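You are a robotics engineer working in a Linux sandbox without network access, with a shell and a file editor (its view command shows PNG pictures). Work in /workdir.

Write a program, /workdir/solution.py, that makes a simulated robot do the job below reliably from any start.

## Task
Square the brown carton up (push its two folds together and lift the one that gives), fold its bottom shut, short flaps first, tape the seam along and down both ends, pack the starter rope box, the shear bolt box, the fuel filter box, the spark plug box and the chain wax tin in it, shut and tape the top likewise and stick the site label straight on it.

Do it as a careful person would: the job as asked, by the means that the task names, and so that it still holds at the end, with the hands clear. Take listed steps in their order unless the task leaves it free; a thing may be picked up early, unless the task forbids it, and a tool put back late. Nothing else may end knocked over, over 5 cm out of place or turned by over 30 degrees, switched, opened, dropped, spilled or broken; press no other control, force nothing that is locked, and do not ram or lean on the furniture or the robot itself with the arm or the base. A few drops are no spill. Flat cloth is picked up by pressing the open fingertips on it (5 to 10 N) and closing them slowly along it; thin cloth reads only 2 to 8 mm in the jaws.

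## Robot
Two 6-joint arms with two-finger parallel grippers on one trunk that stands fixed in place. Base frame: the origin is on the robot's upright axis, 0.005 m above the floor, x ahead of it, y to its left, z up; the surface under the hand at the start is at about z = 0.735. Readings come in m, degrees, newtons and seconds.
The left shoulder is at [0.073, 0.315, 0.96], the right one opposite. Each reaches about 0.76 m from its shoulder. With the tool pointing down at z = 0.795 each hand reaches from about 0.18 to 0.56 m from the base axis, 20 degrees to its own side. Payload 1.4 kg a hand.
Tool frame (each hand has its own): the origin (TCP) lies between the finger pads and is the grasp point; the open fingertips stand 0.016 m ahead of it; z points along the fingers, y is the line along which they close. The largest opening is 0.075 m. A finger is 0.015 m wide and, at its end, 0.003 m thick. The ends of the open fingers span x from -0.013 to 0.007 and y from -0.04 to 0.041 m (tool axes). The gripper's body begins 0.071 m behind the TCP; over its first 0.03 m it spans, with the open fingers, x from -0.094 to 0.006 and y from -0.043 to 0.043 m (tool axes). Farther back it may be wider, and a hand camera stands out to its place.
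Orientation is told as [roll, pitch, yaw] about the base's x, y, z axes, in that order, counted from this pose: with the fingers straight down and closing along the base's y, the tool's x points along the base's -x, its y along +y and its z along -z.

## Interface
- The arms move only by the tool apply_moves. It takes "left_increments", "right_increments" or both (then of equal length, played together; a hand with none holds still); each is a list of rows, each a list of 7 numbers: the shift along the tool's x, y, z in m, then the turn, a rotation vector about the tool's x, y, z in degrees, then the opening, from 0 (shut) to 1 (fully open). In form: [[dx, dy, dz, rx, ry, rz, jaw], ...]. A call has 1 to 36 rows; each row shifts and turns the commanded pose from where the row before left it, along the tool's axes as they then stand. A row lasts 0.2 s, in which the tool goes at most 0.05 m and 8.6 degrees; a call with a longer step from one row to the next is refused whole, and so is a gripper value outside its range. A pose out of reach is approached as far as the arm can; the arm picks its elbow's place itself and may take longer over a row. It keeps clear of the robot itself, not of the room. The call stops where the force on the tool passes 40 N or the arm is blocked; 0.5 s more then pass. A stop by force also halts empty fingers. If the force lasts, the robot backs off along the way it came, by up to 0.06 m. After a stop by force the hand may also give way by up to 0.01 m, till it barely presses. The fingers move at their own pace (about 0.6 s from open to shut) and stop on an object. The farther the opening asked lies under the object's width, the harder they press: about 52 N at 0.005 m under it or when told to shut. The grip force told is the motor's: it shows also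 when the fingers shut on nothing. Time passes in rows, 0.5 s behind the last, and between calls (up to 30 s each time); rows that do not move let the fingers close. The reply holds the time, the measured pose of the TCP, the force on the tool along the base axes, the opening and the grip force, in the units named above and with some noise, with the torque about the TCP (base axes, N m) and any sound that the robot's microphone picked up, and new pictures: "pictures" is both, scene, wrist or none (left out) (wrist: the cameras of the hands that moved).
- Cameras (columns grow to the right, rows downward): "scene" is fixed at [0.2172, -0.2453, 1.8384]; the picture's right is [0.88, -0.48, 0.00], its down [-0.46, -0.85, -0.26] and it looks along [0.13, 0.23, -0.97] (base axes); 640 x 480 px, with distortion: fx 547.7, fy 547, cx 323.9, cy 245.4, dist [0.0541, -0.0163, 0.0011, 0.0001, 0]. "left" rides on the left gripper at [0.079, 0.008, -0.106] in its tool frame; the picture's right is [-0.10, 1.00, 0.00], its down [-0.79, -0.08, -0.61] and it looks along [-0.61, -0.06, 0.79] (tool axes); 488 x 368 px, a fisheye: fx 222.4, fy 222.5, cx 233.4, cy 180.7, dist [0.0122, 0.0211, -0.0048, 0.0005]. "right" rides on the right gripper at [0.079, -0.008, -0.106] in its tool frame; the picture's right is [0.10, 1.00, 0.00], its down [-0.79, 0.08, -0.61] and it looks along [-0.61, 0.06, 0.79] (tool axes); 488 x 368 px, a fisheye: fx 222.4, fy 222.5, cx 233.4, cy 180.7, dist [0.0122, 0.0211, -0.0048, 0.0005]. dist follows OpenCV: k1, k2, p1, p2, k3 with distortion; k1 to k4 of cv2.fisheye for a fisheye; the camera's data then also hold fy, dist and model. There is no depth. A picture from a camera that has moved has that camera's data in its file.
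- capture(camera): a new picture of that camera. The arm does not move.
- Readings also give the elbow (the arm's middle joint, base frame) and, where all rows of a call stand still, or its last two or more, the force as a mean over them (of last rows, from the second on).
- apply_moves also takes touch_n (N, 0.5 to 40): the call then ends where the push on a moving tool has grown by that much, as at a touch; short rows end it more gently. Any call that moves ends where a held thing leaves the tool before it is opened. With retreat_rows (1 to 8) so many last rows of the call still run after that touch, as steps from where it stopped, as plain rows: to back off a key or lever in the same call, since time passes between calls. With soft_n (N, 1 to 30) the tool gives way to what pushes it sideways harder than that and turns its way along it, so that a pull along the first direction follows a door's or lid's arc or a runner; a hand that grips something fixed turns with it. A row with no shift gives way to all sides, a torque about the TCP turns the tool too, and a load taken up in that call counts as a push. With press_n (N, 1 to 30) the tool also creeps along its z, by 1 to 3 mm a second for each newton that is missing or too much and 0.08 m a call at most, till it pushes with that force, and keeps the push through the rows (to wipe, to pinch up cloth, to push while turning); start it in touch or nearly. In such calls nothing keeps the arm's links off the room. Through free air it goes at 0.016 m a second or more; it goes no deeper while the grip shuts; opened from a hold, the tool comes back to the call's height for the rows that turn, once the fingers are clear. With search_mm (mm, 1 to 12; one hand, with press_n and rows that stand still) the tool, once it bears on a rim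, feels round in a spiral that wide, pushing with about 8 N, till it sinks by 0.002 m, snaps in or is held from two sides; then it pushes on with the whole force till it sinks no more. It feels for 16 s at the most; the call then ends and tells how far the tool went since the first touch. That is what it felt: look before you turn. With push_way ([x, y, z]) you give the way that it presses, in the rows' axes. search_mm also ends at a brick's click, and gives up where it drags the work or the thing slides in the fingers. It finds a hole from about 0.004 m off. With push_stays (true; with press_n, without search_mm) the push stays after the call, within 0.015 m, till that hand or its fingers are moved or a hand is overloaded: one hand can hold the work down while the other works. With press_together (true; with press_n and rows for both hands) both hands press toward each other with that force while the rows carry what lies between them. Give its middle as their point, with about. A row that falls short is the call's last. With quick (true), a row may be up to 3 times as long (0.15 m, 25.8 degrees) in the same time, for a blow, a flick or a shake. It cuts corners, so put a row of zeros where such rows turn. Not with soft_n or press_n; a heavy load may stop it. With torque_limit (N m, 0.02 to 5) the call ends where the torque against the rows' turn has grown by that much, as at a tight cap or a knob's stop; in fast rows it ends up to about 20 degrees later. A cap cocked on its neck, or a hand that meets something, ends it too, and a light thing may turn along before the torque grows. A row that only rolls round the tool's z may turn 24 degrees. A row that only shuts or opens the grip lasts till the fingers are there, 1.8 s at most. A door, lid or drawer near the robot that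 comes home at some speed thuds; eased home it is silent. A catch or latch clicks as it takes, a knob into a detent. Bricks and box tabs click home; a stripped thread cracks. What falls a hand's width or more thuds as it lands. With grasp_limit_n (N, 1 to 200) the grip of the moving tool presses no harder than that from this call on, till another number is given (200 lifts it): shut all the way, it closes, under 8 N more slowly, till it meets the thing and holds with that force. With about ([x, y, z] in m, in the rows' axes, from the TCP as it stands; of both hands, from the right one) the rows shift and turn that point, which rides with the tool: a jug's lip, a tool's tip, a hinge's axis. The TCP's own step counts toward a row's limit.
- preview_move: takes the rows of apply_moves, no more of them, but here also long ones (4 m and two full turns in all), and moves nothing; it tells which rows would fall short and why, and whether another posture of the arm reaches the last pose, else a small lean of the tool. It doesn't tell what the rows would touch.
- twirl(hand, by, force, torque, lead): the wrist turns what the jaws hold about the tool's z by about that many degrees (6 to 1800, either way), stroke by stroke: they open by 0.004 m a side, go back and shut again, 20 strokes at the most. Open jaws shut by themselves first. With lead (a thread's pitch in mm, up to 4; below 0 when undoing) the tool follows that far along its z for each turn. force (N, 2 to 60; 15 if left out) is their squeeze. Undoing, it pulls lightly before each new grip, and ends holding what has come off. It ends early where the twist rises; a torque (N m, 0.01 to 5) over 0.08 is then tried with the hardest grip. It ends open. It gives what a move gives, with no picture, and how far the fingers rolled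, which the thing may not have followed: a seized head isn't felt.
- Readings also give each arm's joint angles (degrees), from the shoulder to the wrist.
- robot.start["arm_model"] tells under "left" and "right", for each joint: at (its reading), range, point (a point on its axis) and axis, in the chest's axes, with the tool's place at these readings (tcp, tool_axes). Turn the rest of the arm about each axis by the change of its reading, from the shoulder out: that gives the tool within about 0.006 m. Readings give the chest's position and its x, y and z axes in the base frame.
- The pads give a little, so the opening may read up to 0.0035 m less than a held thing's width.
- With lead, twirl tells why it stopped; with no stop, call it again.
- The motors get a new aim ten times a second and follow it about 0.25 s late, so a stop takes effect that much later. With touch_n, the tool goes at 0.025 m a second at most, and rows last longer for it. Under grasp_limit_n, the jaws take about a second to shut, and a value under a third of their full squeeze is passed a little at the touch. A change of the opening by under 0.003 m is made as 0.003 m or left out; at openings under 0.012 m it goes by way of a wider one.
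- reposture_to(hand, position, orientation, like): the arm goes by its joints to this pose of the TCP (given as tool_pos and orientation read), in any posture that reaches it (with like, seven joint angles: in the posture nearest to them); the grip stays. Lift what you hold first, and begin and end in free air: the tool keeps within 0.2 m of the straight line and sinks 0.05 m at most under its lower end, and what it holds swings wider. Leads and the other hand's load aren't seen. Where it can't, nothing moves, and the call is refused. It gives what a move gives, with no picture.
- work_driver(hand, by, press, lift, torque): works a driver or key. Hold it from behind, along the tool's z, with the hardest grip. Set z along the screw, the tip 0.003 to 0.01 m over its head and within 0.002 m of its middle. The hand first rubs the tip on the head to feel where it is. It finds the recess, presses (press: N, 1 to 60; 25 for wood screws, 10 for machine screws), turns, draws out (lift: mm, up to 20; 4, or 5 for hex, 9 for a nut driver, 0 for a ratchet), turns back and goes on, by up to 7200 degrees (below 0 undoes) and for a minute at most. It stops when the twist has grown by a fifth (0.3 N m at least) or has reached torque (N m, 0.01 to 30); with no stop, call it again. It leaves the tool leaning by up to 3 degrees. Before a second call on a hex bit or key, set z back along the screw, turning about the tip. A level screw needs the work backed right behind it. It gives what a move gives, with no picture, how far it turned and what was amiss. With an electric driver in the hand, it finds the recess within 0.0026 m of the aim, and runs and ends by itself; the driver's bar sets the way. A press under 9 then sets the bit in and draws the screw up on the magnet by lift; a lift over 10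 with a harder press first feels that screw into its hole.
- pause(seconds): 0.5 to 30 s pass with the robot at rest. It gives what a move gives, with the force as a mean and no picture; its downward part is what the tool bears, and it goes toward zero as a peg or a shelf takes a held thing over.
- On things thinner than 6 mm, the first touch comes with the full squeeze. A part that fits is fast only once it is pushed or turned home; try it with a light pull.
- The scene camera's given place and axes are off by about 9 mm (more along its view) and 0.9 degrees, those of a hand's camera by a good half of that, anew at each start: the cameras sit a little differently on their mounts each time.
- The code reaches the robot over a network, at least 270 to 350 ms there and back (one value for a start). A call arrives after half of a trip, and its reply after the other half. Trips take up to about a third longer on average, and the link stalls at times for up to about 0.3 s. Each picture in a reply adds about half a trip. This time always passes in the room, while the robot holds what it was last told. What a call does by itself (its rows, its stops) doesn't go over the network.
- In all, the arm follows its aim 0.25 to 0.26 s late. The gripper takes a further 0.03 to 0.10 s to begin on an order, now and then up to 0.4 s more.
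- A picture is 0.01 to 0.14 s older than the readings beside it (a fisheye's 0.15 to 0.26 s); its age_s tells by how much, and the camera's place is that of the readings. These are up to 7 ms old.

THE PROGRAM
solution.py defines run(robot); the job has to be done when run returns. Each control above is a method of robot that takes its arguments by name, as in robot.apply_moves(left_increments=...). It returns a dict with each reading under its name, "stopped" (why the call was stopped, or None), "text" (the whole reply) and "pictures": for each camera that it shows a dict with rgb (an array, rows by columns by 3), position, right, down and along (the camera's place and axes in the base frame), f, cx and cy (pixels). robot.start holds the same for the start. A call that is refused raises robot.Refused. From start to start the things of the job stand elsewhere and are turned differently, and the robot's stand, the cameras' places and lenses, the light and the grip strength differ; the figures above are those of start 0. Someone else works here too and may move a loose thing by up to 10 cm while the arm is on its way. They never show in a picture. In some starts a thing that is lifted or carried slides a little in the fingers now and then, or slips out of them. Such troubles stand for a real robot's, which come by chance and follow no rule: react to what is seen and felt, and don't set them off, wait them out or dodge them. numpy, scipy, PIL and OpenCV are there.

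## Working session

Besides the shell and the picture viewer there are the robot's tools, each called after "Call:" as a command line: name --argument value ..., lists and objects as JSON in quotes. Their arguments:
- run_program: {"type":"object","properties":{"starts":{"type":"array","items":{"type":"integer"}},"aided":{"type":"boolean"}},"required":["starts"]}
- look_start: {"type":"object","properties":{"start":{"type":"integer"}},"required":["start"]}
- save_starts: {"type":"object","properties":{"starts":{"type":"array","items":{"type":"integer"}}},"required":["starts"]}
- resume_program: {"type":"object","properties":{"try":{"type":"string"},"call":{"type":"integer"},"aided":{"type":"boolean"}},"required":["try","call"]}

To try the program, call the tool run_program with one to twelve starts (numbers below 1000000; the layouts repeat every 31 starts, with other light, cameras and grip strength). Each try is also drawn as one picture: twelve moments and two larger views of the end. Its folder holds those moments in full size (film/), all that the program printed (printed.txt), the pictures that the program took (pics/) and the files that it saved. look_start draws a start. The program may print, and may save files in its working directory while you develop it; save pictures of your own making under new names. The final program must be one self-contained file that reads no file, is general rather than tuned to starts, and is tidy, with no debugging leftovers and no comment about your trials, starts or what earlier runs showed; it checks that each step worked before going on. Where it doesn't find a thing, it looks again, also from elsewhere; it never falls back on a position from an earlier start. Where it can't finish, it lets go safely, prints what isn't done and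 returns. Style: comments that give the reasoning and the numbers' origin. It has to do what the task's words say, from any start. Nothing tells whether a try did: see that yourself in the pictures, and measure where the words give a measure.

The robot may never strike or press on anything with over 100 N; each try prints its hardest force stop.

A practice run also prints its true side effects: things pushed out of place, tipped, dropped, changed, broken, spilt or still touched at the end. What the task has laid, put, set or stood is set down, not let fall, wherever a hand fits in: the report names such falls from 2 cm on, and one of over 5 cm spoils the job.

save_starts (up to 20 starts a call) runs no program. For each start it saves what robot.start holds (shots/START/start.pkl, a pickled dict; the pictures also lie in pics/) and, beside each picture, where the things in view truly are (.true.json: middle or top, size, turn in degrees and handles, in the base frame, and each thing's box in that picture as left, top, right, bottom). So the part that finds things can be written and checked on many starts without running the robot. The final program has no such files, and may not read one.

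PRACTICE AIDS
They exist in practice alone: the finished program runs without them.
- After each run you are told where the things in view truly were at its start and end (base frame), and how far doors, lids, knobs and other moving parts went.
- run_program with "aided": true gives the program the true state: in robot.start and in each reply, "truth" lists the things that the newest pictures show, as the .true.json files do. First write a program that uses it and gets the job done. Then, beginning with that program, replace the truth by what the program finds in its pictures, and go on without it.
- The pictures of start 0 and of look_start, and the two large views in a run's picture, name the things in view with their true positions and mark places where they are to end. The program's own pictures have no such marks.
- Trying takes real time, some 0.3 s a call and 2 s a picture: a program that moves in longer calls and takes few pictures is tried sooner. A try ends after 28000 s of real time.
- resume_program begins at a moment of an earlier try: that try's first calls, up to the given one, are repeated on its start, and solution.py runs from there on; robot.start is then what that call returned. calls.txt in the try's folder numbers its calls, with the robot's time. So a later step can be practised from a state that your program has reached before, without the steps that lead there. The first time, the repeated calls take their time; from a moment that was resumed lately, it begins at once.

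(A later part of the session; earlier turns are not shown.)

```bash
cd /workdir && wc -l src/*.py && cat src/a_geometry.py src/b_motion.py src/c_cameras.py src/d_shapes.py
```

```text
   168 src/a_geometry.py
   194 src/b_motion.py
   173 src/c_cameras.py
   174 src/d_shapes.py
   192 src/e_sight.py
   208 src/f_things.py
   283 src/g_bench.py
   153 src/h_carrying.py
   169 src/i_squaring.py
   238 src/j_spots.py
    65 src/k_flaps.py
   125 src/l_taping.py
    57 src/m_packing.py
    86 src/n_label.py
    66 src/z_run.py
  2351 total
"""Square up a carton, fold and tape its bottom, pack it, fold and tape its top, label it.

Lengths are in metres, angles in degrees, forces in newtons; a pose is a 4 x 4 matrix. Places are
told in the table frame: the base frame, raised so that the table's top is at z = 0.
"""
import copy
import itertools
from collections import namedtuple

import cv2
import numpy as np
from scipy.linalg import block_diag
from scipy.sparse import coo_matrix
from scipy.sparse.csgraph import connected_components, dijkstra
from scipy.spatial.transform import Rotation


class Failed(Exception):
    """A step did not do what it should."""


# ---------------------------------------------------------------- geometry

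X, Y, Z = np.eye(3)
inv = np.linalg.inv


def cos(degrees):
    return np.cos(np.radians(degrees))


def sin(degrees):
    return np.sin(np.radians(degrees))


def norm(v):
    return np.linalg.norm(v, axis=-1)


def unit(v):
    return v / np.maximum(norm(v), 1e-12)[..., None]


def wrap(degrees, period=360):
    return (degrees + period / 2) % period - period / 2


def shift(x=0.0, y=0.0, z=0.0):
    pose = np.eye(4)
    pose[:3, 3] = x, y, z
    return pose


def turn(axis, degrees):
    """A turn about X, Y or Z; an array of angles gives an array of poses."""
    i, j = (np.argmax(axis) + [1, 2]) % 3
    pose = np.zeros(np.shape(degrees) + (4, 4)) + np.eye(4)
    pose[..., i, i] = pose[..., j, j] = cos(degrees)
    pose[..., j, i] = sin(degrees)
    pose[..., i, j] = -pose[..., j, i]
    return pose


def nudge(change):
    """The pose for a shift and a rotation vector, six numbers in all."""
    pose = shift(*change[:3])
    pose[:3, :3] = Rotation.from_rotvec(change[3:6], degrees=True).as_matrix()
    return pose


def change_of(a, b):
    """The six numbers for which a @ nudge(...) is b."""
    step = inv(a) @ b
    return np.r_[step[:3, 3], Rotation.from_matrix(step[:3, :3]).as_rotvec(degrees=True)]


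def between(a, b, share):
    return a @ nudge(change_of(a, b) * share)


def placed(x, y, z, yaw):
    return shift(x, y, z) @ turn(Z, yaw)


def yaw_of(pose):
    return np.degrees(np.arctan2(pose[..., 1, 0], pose[..., 0, 0]))


def upright(pose):
    """The pose on the table under one that is nearly level."""
    return placed(*pose[:2, 3], 0, yaw_of(pose))


def apply(pose, points):
    return np.asarray(points, float) @ pose[:3, :3].T + pose[:3, 3]


# ---------------------------------------------------------------- the arms' kinematics

# Sizes and ranges are those of robot.start["arm_model"]. Its third joint never moves and is left
# out; the forearm is cranked against the elbow's reading.
SIDES = {"left": 1, "right": -1}
UPPER_ARM, FOREARM, WRIST_LINK, CRANK = 0.264, 0.2522, 0.0738, 13.76
WRIST_TO_TCP = np.array([0.044, 0.0, 0.1664])
JOINT_LOW = np.array([-148, -88, 2, -88, 2, -118])
JOINT_HIGH = np.array([173, 118, 175, 88, 178, 118])
TIP = 0.016  # the fingertips stand this far ahead of the TCP
OPENING = 0.075


class Chain:
    """The six moving joints of the arm on one side."""

    def __init__(self, side, table_height=0.0):
        self.side = side
        self.axes = np.array([-side * Z, Y, Y, Y, -side * X, -side * Z])
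        self.shoulder = shift(0.06, 0.3 * side, 0.96 - table_height)

    def links(self, q):
        """The frames of the joints and of the tool, for joint angles of shape (..., 6)."""
        q = np.moveaxis(np.asarray(q, float), -1, 0)
        steps = [self.shoulder @ turn(Z, -self.side * q[0]),
                 shift(0.02) @ turn(Y, q[1]),
                 shift(z=UPPER_ARM) @ turn(Y, q[2] - CRANK),
                 shift(z=FOREARM) @ turn(Y, q[3] + CRANK),
                 shift(z=WRIST_LINK) @ turn(X, -self.side * (q[4] - 90)),
                 turn(Z, -self.side * q[5]),
                 shift(*WRIST_TO_TCP)]
        return np.stack(list(itertools.accumulate(steps, np.matmul)), -3)

    def joints_for(self, tool):
        """Joint angles for tool poses, and their margin: degrees to a stop or mm to full stretch."""
        tool = inv(self.shoulder) @ tool
        wrist = tool[..., :3, 3] - tool[..., :3, :3] @ WRIST_TO_TCP
        swing = np.degrees(np.arctan2(wrist[..., 1], wrist[..., 0]))
        local = turn(Z, -swing) @ tool
        slope = np.degrees(np.arctan2(local[..., 0, 2], local[..., 2, 2])) % 360
        bend = np.degrees(np.arcsin(np.clip(-local[..., 1, 2], -1, 1)))
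        roll = np.degrees(np.arctan2(local[..., 1, 0], local[..., 1, 1]))
        out = norm(wrist[..., :2]) - 0.02 - WRIST_LINK * sin(slope)
        up = wrist[..., 2] - WRIST_LINK * cos(slope)
        span = np.hypot(out, up)
        elbow = (span ** 2 - UPPER_ARM ** 2 - FOREARM ** 2) / (2 * UPPER_ARM * FOREARM)
        elbow = np.degrees(np.arccos(np.clip(elbow, -1, 1)))
        lift = np.degrees(np.arctan2(out, up)
                          - np.arctan2(FOREARM * sin(elbow), UPPER_ARM + FOREARM * cos(elbow)))
        q = np.stack([-self.side * swing, lift, elbow + CRANK, slope - lift - elbow - CRANK,
                      90 - self.side * bend, -self.side * roll], -1)
        margin = np.minimum(q - JOINT_LOW, JOINT_HIGH - q).min(-1)
        return q, np.minimum(margin, (UPPER_ARM + FOREARM - span) * 1000)

    def torques(self, frames, point, force):
        """The joint torques that a force at a point gives."""
        axes = (frames[..., :6, :3, :3] @ self.axes[..., None])[..., 0]
        return (axes * np.cross(point - frames[..., :6, :3, 3], force)).sum(-1)

    def own_weight(self, frames):
        """Joint torques from the links' weights (estimated from their sizes), at their middles."""
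        ends = frames[:, :3, 3]
        middles = np.vstack([(ends[1:5] + ends[2:6]) / 2, apply(frames[5], [0.015, 0, 0.075])])
        weights = np.array([12.7, 9.8, 4.4, 3.9, 6.9])
        return np.tril(self.torques(frames, middles[:, None], -weights[:, None, None] * Z), 1).sum(0)


def hand(point, yaw=0.0, pitch=0.0, lean=0.0):
    """The tool pose with the fingertips at a point. From straight down, the fingers are swung to
    the left by lean, forward by pitch, and the whole is turned about the upright by yaw."""
    return placed(*point, yaw) @ turn(Y, -pitch) @ turn(X, lean) @ turn(Y, 180) @ shift(z=-TIP)


# ---------------------------------------------------------------- moving the arms

# The joints give like springs (degrees per N m, from 80 and 10 N m per radian), and friction makes
# them trail their command by TRAIL. Unseen by the motors, the links bend by a further 7 % of that
# give and the gears have a little play. All this is fed forward, so that a hand gets to where it
# is sent and pushes there with the force that is asked.
GIVE = np.degrees(1 / np.array([80, 80, 80, 10, 10, 10]))
TRAIL = np.array([0.2, 0.68, 0.6, 0.46, 0.41, 0.37])
BEND, PLAY = 0.07 * GIVE, 0.12
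SWEEP = np.array([1.7, 1.7, 1.4, 1, 1, 1])  # how far a degree of each joint moves the hand
NO_FORCE = np.zeros(3)
FINGERTIP = TIP * Z

# Where a hand is to go: the tool's pose, the jaws' gap (None keeps it), the force that it is to
# exert there and the point of the tool frame that exerts it.
Aim = namedtuple("Aim", "pose gap force at", defaults=(None, NO_FORCE, FINGERTIP))
# What a hand carries: its weight, and its centre of mass, pose and shape in the tool frame.
Load = namedtuple("Load", "thing weight centre seat blocks balls",
                  defaults=(None, 0.0, FINGERTIP, None, (), np.zeros((0, 4))))


class Arm(Chain):
    """One arm: what it was last told, what it reads, and how its readings are off."""

    def __init__(self, name, reply):
        super().__init__(SIDES[name], 0.74)  # good to a centimetre; the survey measures it
        self.name = name
        self.zero_error = np.zeros(6)
        self.heading = np.zeros(6)  # the way each joint last went, from -1 to 1
        self.load = Load()
        self.read(reply)
        self.command = self.read_pose
        self.mount = inv(self.read_pose) @ camera_pose(reply["pictures"][name])
        self.aim = Aim(self.links(self.read_joints)[-1], OPENING)
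        self.grey = None  # the table's colour in this hand's camera
        self.motor_aim = self.read_joints

    def read(self, reply):
        self.read_pose = shift(*reply[self.name + "_tool_pos"])
        turned = Rotation.from_euler("xyz", reply[self.name + "_orientation"], degrees=True)
        self.read_pose[:3, :3] = turned.as_matrix() * [-1, 1, -1]
        self.read_joints = np.delete(reply[self.name + "_joint angles"], 2)
        self.gap = reply[self.name + "_finger_gap"]
        self.felt = np.array(reply[self.name + "_force"])

    def strain(self, q, aim):
        """The joint torques from load and push, and the joints' unread bending with them."""
        frames = self.links(q)
        outer = (self.torques(frames, apply(frames[-1], aim.at), -aim.force)
                 + self.torques(frames, apply(frames[-1], self.load.centre),
                           -self.load.weight * Z))
        total = outer + self.own_weight(frames)
        # The play is taken up the way the torque goes; an unloaded link lags behind its motor.
        return outer, BEND * total + PLAY * np.tanh(total * GIVE * 9 - self.heading * 2)

    @property
    def joints(self):
        q = self.read_joints + self.zero_error
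        return q + self.strain(q, self.aim)[1]

    @property
    def pose(self):
        return self.links(self.joints)[-1]

    @property
    def tip(self):
        return apply(self.pose, FINGERTIP)

    @property
    def miss(self):
        """How far the point that it works with is from its aim."""
        return apply(self.pose, self.aim.at) - apply(self.aim.pose, self.aim.at)

    def command_for(self, aim):
        q, margin = self.joints_for(aim.pose)
        if margin < -4:  # more than any zero error could make up for
            raise Failed(f"the {self.name} hand cannot reach that far")
        outer, bent = self.strain(q, aim)
        q = q - self.zero_error - GIVE * outer
        self.heading = np.clip(self.heading + (q - self.motor_aim) / 0.12, -1, 1)
        self.motor_aim = q
        # The elbow is kept a little bent: stretched, it could go over to the other side.
        q = np.clip(q - bent + TRAIL * self.heading, JOINT_LOW + [1, 1, 18, 1, 1, 1], JOINT_HIGH - 1)
        return Chain(self.side).links(q)[-1]


def blend(a, b, share):
    """An aim part of the way from a to b; b's point of action goes along a straight line."""
    at = shift(*b.at)
    return Aim(between(a.pose @ at, b.pose @ at, share) @ inv(at), b.gap,
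               a.force + (b.force - a.force) * share, b.at)


def rows_needed(a, b, step, swing):
    change = change_of(a, b)
    return int(max(norm(change[:3]) / step, norm(change[3:]) / swing) + 0.999)


def eased(routes):
    """Joint angles, row by row, along lines from each arm's aim through its route."""
    routes = {arm: np.array([arm.joints_for(arm.aim.pose)[0], *route]) for arm, route in routes.items()}
    along = {arm: np.r_[0, np.cumsum(norm(np.diff(route, axis=0) * SWEEP))]
             for arm, route in routes.items()}
    count = int(max(way[-1] for way in along.values()) / 9) + 4
    shares = np.cumsum(np.minimum(np.minimum(np.arange(count) + 1, count - np.arange(count)), 4))
    return {arm: np.transpose([np.interp(shares / shares[-1] * along[arm][-1], along[arm], column)
                               for column in route.T]) for arm, route in routes.items()}


class Rig:
    """The robot with both its arms."""

    def __init__(self, robot):
        self.robot = robot
        self.left, self.right = self.arms = [Arm(name, robot.start) for name in SIDES]

    def call(self, control, **arguments):
        try:
            reply = getattr(self.robot, control)(**arguments)
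        except self.robot.Refused as refusal:
            raise Failed(f"{control} was refused: {refusal}") from refusal
        for arm in self.arms:
            arm.read(reply)
        return reply

    def move(self, paths, speed=0.12, rest=0, **options):
        """Take arms through their lists of aims, in step with each other, and then stand still
        for some rows. Returns the last reply, with all that was heard on the way."""
        rows = {arm: [] for arm in paths}
        before = {arm: (arm.aim, arm.command) for arm in paths}
        try:
            for k in range(max(map(len, paths.values())) + rest):
                self.add_rows(rows, {arm: path[min(k, len(path) - 1)]
                                     for arm, path in paths.items()}, speed)
        except Failed:
            for arm in paths:
                arm.aim, arm.command = before[arm]
            raise
        heard, count = "", max(map(len, rows.values()))
        for first in range(0, count, 36):
            part = {arm.name + "_increments": rows[arm][first:first + 36] for arm in paths}
            reply = self.call("apply_moves", **part, **options)
            heard += str(reply.get("heard") or "")
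            if reply["stopped"] or any("out of reach" in key for key in reply):
                self.lose_track(paths)
                raise Failed(f"a move ended early ({reply['stopped'] or 'out of reach'})")
        return dict(reply, heard=heard)

    @staticmethod
    def add_rows(rows, goals, speed):
        """Rows of 0.2 s to the goals; a turn counts as a shift 0.2 m from its axis, and a force
        builds up by 2 N a row at most."""
        starts = {arm: arm.aim for arm in goals}
        count = max(max(rows_needed(arm.aim.pose, goal.pose, 0.2 * speed, np.degrees(speed)),
                        int(norm(goal.force - arm.aim.force) / 2), 1)
                    for arm, goal in goals.items())
        for k in range(count):
            commands = {}
            for arm, goal in goals.items():
                goal = goal._replace(gap=arm.aim.gap if goal.gap is None else goal.gap)
                arm.aim = blend(starts[arm], goal, (k + 1) / count)
                commands[arm] = arm.command_for(arm.aim)
            parts = max(1, *(rows_needed(arm.command, commands[arm], 0.049, 8.5) for arm in goals))
            for arm, command in commands.items():
                poses = [between(arm.command, command, n / parts) for n in range(parts + 1)]
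                rows[arm] += [[*change_of(a, b).tolist(), float(arm.aim.gap / OPENING)]
                              for a, b in zip(poses, poses[1:])]
                arm.command = command

    def lose_track(self, arms):
        """After a broken-off call the command is unknown; going to the pose as read sets it."""
        for arm in arms:
            pose = arm.command = arm.read_pose
            angles = Rotation.from_matrix(pose[:3, :3] * [-1, 1, -1]).as_euler("xyz", degrees=True)
< truncated lines 362-434 >
...iew.rgb, cv2.COLOR_RGB2GRAY), free)
    # OpenCV's doubling of the picture moves its key points by a quarter of a pixel.
    return (view.rays(np.array([point.pt for point in points]) - 0.25),
            np.sqrt(marks / marks.sum(1, keepdims=True)))


def matches(one, two, pose_one, pose_two):
    """Index pairs of features that look alike and agree with one motion of the camera."""
    alike = one[1] @ two[1].T
    i, j = np.arange(len(alike)), alike.argmax(1)
    best, mutual = alike[i, j], alike.argmax(0)[j] == i
    alike[i, j] = 0
    a, b = one[0] @ pose_one[:3, :3].T, two[0][j] @ pose_two[:3, :3].T
    roughly = np.abs(np.cross(a, b) @ unit(pose_two[:3, 3] - pose_one[:3, 3])) < 0.25
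    keep = mutual & (1 - best < 0.7 * (1 - alike.max(1))) & roughly & ((a * b).sum(1) > 0.5)
    if keep.sum() < 15:
        return np.zeros((0, 2), int)
    a, b = one[0][keep], two[0][j[keep]]
    _, agree = cv2.findEssentialMat(a[:, :2] / a[:, 2:], b[:, :2] / b[:, 2:], np.eye(3),
                                    cv2.RANSAC, 0.99, 0.008)
    return np.c_[i, j][keep][(agree[:, 0] > 0) & (agree.sum() >= 12)]


def sightings(views):
    """For each sighting of a point seen three times or more: its view, its point and its ray."""
    found = [features(view, [v for v in views if v.arm is view.arm]) for view in views]
    poses = [view.pose for view in views]
    first = np.cumsum([0] + [len(rays) for rays, _ in found])
    pairs = np.vstack([matches(found[a], found[b], poses[a], poses[b]) + first[[a, b]]
                       for a, b in itertools.combinations(range(len(views)), 2)])
    graph = coo_matrix((np.ones(len(pairs)), pairs.T), shape=(first[-1], first[-1]))
    point = connected_components(graph, directed=False)[1]
    keep = np.bincount(point)[point] >= 3
    return (np.repeat(np.arange(len(views)), np.diff(first))[keep],
            np.unique(point[keep], return_inverse=True)[1],
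            np.vstack([rays for rays, _ in found])[keep])


def gather(shape, index, values):
    total = np.zeros(shape + values.shape[1:])
    np.add.at(total, index, values)
    return total


def calibrate(views, arms):
    """Find each arm's joint zeros and its camera's true seat by bundle adjustment on the room.

    Every camera pose is free, but tied to the pose that the corrected arm would give it; the two
    shoulders thus fix the frame. Returns the points that fit within a pixel or so.
    """
    seen, point, ray = sightings(views)
    count, points = len(views), point.max() + 1

    def shoulder_error(arm, own):
        """However far its zeros are off, a hand is only millimetres out in the usual posture."""
        usual = np.array([0, 15, 90, 75, 90, 0])
        return own[12:] + (arm.links(usual) - arm.links(usual + own[:6]))[-1, :3, 3]

    def expected(view, errors):
        arm, own = view.arm, errors.reshape(2, 15)[arms.index(view.arm)]
        return (shift(*shoulder_error(arm, own)) @ arm.links(view.joints(arm) + own[:6])[-1]
                @ arm.mount @ nudge(own[6:12]))

    # How far zeros, seats and tools are said to be off, and what the play leaves unexplained.
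    doubt = np.tile([0.4] * 3 + [3] * 3 + [0.004] * 3 + [0.35] * 3 + [0.003] * 3, 2)
    slack = np.tile([0.0006] * 3 + [0.11] * 3, count)
    errors = np.zeros(30)
    poses = np.array([view.pose for view in views])
    effect = np.vstack([np.transpose([change_of(pose, expected(view, e * 1e-4)) / 1e-4
                                      for e in np.eye(30)]) for view, pose in zip(views, poses)])
    tie = np.hstack([np.eye(6 * count), -effect]) / slack[:, None]
    where = gather((points,), point, (poses[seen] @ np.c_[ray, np.ones(len(ray))][..., None])[:, :3, 0])
    where /= np.bincount(point)[:, None]
    for sweep in range(36):
        axes = poses[seen, :3, :3]
        local = ((where[point] - poses[seen, :3, 3])[:, None] @ axes)[:, 0]
        toward = unit(local)
        miss = (toward - ray)[..., None]
        # Sightings count less the more they miss, on a scale that shrinks to under a pixel.
        scale = max(0.003, 0.1 * 0.8 ** sweep)
        weight = (1 / (1 + (norm(toward - ray) / scale) ** 2) / max(0.002, scale / 3) ** 2)[:, None, None]
        across = (np.eye(3) - toward[:, :, None] * toward[:, None]) / norm(local)[:, None, None]
        by_point = across @ axes.mT
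        by_pose = np.dstack([-across, np.radians(np.cross(np.eye(3), toward[:, None]))])
        # The points are eliminated from the normal equations, at first damped by their distance.
        distance = norm(where - poses[:, :3, 3].mean(0))
        loose = inv(gather((points,), point, weight * by_point.mT @ by_point)
                    + np.eye(3) / ((0.15 if sweep < 15 else 10) * distance[:, None, None]) ** 2)
        pull = gather((points,), point, weight * by_point.mT @ miss)
        shared = gather((count, points), (seen, point), weight * by_pose.mT @ by_point)
        passed, shared = (m.swapaxes(1, 2).reshape(6 * count, -1) for m in (shared @ loose, shared))
        normal = block_diag(*gather((count,), seen, weight * by_pose.mT @ by_pose)) - passed @ shared.T
        slope = gather((count,), seen, weight * by_pose.mT @ miss).ravel() - passed @ pull.ravel()
        apart = np.ravel([change_of(expected(view, errors), pose) for view, pose in zip(views, poses)])
        step = -np.linalg.solve(block_diag(normal, np.diag(doubt ** -2)) + tie.T @ tie,
                                np.r_[slope, errors / doubt ** 2] + tie.T @ (apart / slack))
        step *= sweep > 2  # the points find their rough distance first
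        errors += step[-30:]
        poses = poses @ [nudge(change) for change in step[:-30].reshape(count, 6)]
        stride = -(loose @ (pull + (step[:-30] @ shared).reshape(points, 3, 1)))[..., 0]
        where += unit(stride) * np.minimum(norm(stride), 0.4 * distance)[:, None]
    for arm, own in zip(arms, errors.reshape(2, 15)):
        arm.zero_error = arm.zero_error + own[:6]
        arm.mount = arm.mount @ nudge(own[6:12])
        arm.shoulder = shift(*shoulder_error(arm, own)) @ arm.shoulder
        arm.aim = arm.aim._replace(pose=arm.pose)
    for view in views:
        view.place()
    fitting = norm(toward - ray) < 0.006
    if fitting.mean() < 0.6:
        raise Failed("the cameras could not be calibrated")
    return where[np.bincount(point, fitting) >= 3]


# Joint angles, alike for both arms, from which the cameras see the whole table from 0.3 m up.
# They differ enough in every joint to tell the joints' zero errors apart.
SURVEY = [[18, 10, 80, 70, 120, 23], [1, 8, 118, 65, 134, 23], [-43, 22, 64, 68, 92, -7],
          [-61, 20, 101, 70, 44, 6], [-36, -9, 137, 36, 45, 42], [3, 32, 88, 72, 44, 4],
          [17, -19, 130, 12, 81, -46], [51, -36, 126, 51, 100, -46], [-15, 15, 90, 73, 50, -92]]


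# ---------------------------------------------------------------- shapes (measured in pictures)

def prism(outline, low, high):
    """The four-cornered faces of an upright prism over a convex outline."""
    count = len(outline)
    rings = [np.c_[outline, np.full(count, z)] for z in (low, high)]
    faces = [[rings[0][i - 1], rings[0][i], rings[1][i], rings[1][i - 1]] for i in range(count)]
    faces += [ring[[i, i + 1, -i - 2, -i - 1]] for ring in rings for i in range(count // 2 - 1)]
    return np.array(faces)


def rectangle(x0, x1, y0, y1):
    return np.array([[x0, y0], [x1, y0], [x1, y1], [x0, y1]])


def circle(x, y, radius, count=12):
    angles = np.arange(count) * 360 / count
    return np.c_[x + radius * cos(angles), y + radius * sin(angles)]


def sheet(x0, x1, y0, y1, z=0.0):
    return np.c_[rectangle(x0, x1, y0, y1), np.full(4, z)][None]


def block(x0, x1, y0, y1, z0, z1, pose=np.eye(4)):
    """An obstacle: the pose of its middle and its half sizes."""
    low, high = np.array([x0, y0, z0]), np.array([x1, y1, z1])
    return pose @ shift(*(low + high) / 2), (high - low) / 2


def balls_along(a, b, radius, spacing=None):
    count = int(norm(np.subtract(b, a)) / (spacing or radius)) + 2
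    return np.c_[np.linspace(a, b, count), np.full(count, radius)]


def balls_round(faces, spacing=0.02):
    """Small balls along the faces' edges."""
    balls = [balls_along(face[i - 1], face[i], 0.001, spacing) for face in faces for i in range(4)]
    return np.unique(np.vstack(balls).round(4), axis=0)


CUBE = prism(rectangle(-1, 1, -1, 1), -1, 1)


def balls_on(blocks):
    return balls_round(np.vstack([apply(pose, CUBE[:4] * half) for pose, half in blocks]), 0.03)


def moved(pose, balls):
    """Balls (x, y, z, radius) carried by one pose or by each of an array of poses."""
    centres = balls[:, :3] @ pose[..., :3, :3].mT + pose[..., None, :3, 3]
    return np.concatenate([centres, np.broadcast_to(balls[:, 3:], centres[..., :1].shape)], -1)


def distance_to(blocks, balls):
    """The least gap between any of the blocks and each set of balls."""
    least = np.ones(balls.shape[:-2])
    for pose, half in blocks:
        out = np.abs((balls[..., :3] - pose[:3, 3]) @ pose[:3, :3]) - half
        gaps = norm(np.maximum(out, 0)) + np.minimum(out.max(-1), 0) - balls[..., 3]
        least = np.minimum(least, gaps.min(-1))
    return least


# A finger is a wedge: its sections' height over the tip, extent along -x, and thickness.
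FINGER = np.vstack([sheet(-width, 0.006, 0, thick, TIP - height) for height, width, thick in [
    (0, 0.009, 0.003), (0.01, 0.016, 0.004), (0.02, 0.025, 0.006), (0.03, 0.035, 0.009),
    (0.042, 0.047, 0.015), (0.055, 0.062, 0.022), (0.07, 0.088, 0.032)]])
PALM = prism(circle(-0.044, 0, 0.052), TIP - 0.1, TIP - 0.07)
FINGER_BALLS = balls_round(FINGER, 0.025)
PALM_BALLS = np.vstack([
    balls_round(PALM[:12], 0.03),
    balls_along([-0.044, 0, -0.08], -WRIST_TO_TCP, 0.033),  # motors
    balls_along([-0.01, 0, -0.125], [0.07, 0, -0.125], 0.012),  # the camera's stalk
    [[0.086, 0, -0.115, 0.026]]])  # the camera
# The robot's beam, mast and shoulders, with the distance that it keeps from them.
CHEST = [block(-0.15, 0.17, -0.43, 0.43, 0.03, 0.115), block(-0.12, 0.1, -0.07, 0.07, -0.7, 1),
         block(0, 0.13, 0.24, 0.36, 0, 0.28), block(0, 0.13, -0.36, -0.24, 0, 0.28)]


def body_balls(frames):
    """Balls that outline palm, wrist and forearm."""
    return np.concatenate([
        moved(frames[..., 6, :, :], PALM_BALLS),
        moved(frames[..., 3, :, :], balls_along([0, 0, 0], WRIST_LINK * Z, 0.042)),
        moved(frames[..., 2, :, :], balls_along([-0.04, 0, 0], FOREARM * Z, 0.042))], -2)


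def arm_balls(frames, gap, load=Load()):
    """The same with the fingers and what they hold."""
    finger = FINGER_BALLS + [0, gap / 2, 0, 0]
    front = np.vstack([finger, finger * [1, -1, 1, 1], load.balls])
    return np.concatenate([moved(frames[..., 6, :, :], front), body_balls(frames)], -2)


def arm_blocks(frames, gap, load):
    """An arm as an obstacle for the other one."""
    half = gap / 2
    in_tool = [block(-0.035, 0.006, -half - 0.009, half + 0.009, -0.014, TIP),
               block(-0.065, 0.006, -half - 0.025, half + 0.025, -0.054, -0.014),
               block(-0.096, 0.008, -0.052, 0.052, -0.084, -0.05),
               block(-0.077, -0.011, -0.033, 0.033, -0.2, -0.084),
               block(-0.01, 0.11, -0.025, 0.025, -0.14, -0.09), *load.blocks]
    return ([(frames[6] @ pose, size) for pose, size in in_tool]
            + [block(-0.04, 0.04, -0.04, 0.04, -0.03, length + 0.03, frames[k])
               for k, length in ((2, FOREARM), (3, WRIST_LINK))])


# The carton: the walls' lengths between their hinges (on the inner faces) and their height, the
# flaps' depth, and the card. Short flaps are hinged one card lower, so that they lie underneath.
LONG, SHORT, HEIGHT, FLAP, CARD = 0.22, 0.15, 0.101, 0.075, 0.004
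AJAR = 4.5  # flat, its walls meet at 2 degrees; pictures tell that angle to about 2 degrees


def carton_walls(corner=90.0):
    """Each wall's frame (x along it, y inward, z along the tube) and length, about the middle.
    In order: at -y, +x, +y and -x. corner is the angle at the fold between the last and first."""
    half = LONG / 2 * X, SHORT / 2 * np.array([cos(corner), sin(corner), 0])
    return [(placed(*-half[1], 0), LONG), (placed(*half[0], corner), SHORT),
            (placed(*half[1], 180), LONG), (placed(*-half[0], 180 + corner), SHORT)]


def carton_panels(corner, flaps):
    """Frame, length and depth (along z) of the walls, the four flaps at +z and those at -z."""
    panels = []
    for k, (wall, length) in enumerate(carton_walls(corner)):
        rim = HEIGHT / 2 - CARD * (k % 2)
        panels += [(wall @ shift(z=-rim), length + CARD, 2 * rim)]
        panels += [(wall @ turn(Y, 180 * end) @ shift(z=rim) @ turn(X, -flaps[k + 4 * end]),
                    length - 0.006, FLAP) for end in (0, 1)]
    return panels


def carton_faces(corner, flaps):
    return np.array([apply(pose, [[-length / 2, y, 0], [length / 2, y, 0],
                                  [length / 2, y, depth], [-length / 2, y, depth]])
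                     for pose, length, depth in carton_panels(corner, flaps) for y in (0, -CARD)])


def resting(pose, tilt, faces):
    """The frame of a tilted shape that rests on the table at a pose."""
    return pose @ shift(z=-apply(tilt, faces)[..., 2].min()) @ tilt


# The things to pack: colour and size. The tin is round.
GOODS = {"starter rope box": ("blue", (0.08, 0.054, 0.024)),
         "shear bolt box": ("red", (0.07, 0.048, 0.03)),
         "fuel filter box": ("green", (0.078, 0.04, 0.038)),
         "spark plug box": ("yellow", (0.088, 0.026, 0.026)),
         "chain wax tin": ("orange", (0.054, 0.054, 0.035))}

# The tape gun as it lies on its side plate: x from the handle to the roller, z up from its middle.
GUN_HALF = 0.029
HANDLE_Y = -0.0176
ROLLER, ROLLER_RADIUS = np.array([0.142, -0.051, 0]), 0.012
GUN_HANDLE = prism(rectangle(-0.15, -0.022, HANDLE_Y - 0.011, HANDLE_Y + 0.011), -0.014, 0.013)
GUN_ROLL = prism(circle(0.039, 0.0075, 0.054), -0.025, 0.024)
GUN_BOXES = [(-0.1535, -0.02, HANDLE_Y - 0.011, HANDLE_Y + 0.011, -GUN_HALF, GUN_HALF),
             (-0.016, 0.094, -0.048, 0.0625, -GUN_HALF, GUN_HALF),
             (0.094, 0.154, -0.063, -0.01, -GUN_HALF, GUN_HALF)]

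# The label about its middle, x along it and away from the robot, and the feeder under it.
LABEL_HALF = np.array([0.057, 0.038])
LABEL_SHEET = sheet(-LABEL_HALF[0], LABEL_HALF[0], -LABEL_HALF[1], LABEL_HALF[1])
FEEDER_HEIGHT = 0.0755
FEEDER_BOXES = [(-0.033, 0.085, -0.06, 0.06, -FEEDER_HEIGHT, 0), (-0.057, 0, -0.045, 0.045, -0.015, 0)]

# The table's top about its middle; the leaflet, which leans back, about the middle of its foot.
TABLE_HALF = np.array([0.35, 0.65])
TABLE_TOP = sheet(-TABLE_HALF[0], TABLE_HALF[0], -TABLE_HALF[1], TABLE_HALF[1], -0.003)
LEAFLET_SHEET = apply(turn(Y, -62), sheet(0, 0.3, -0.21, 0.21))
LEAFLET_BOXES = [(0.035 * k, 0.2, -0.21, 0.21, 0, 0.067 * (k + 1)) for k in range(4)]
```

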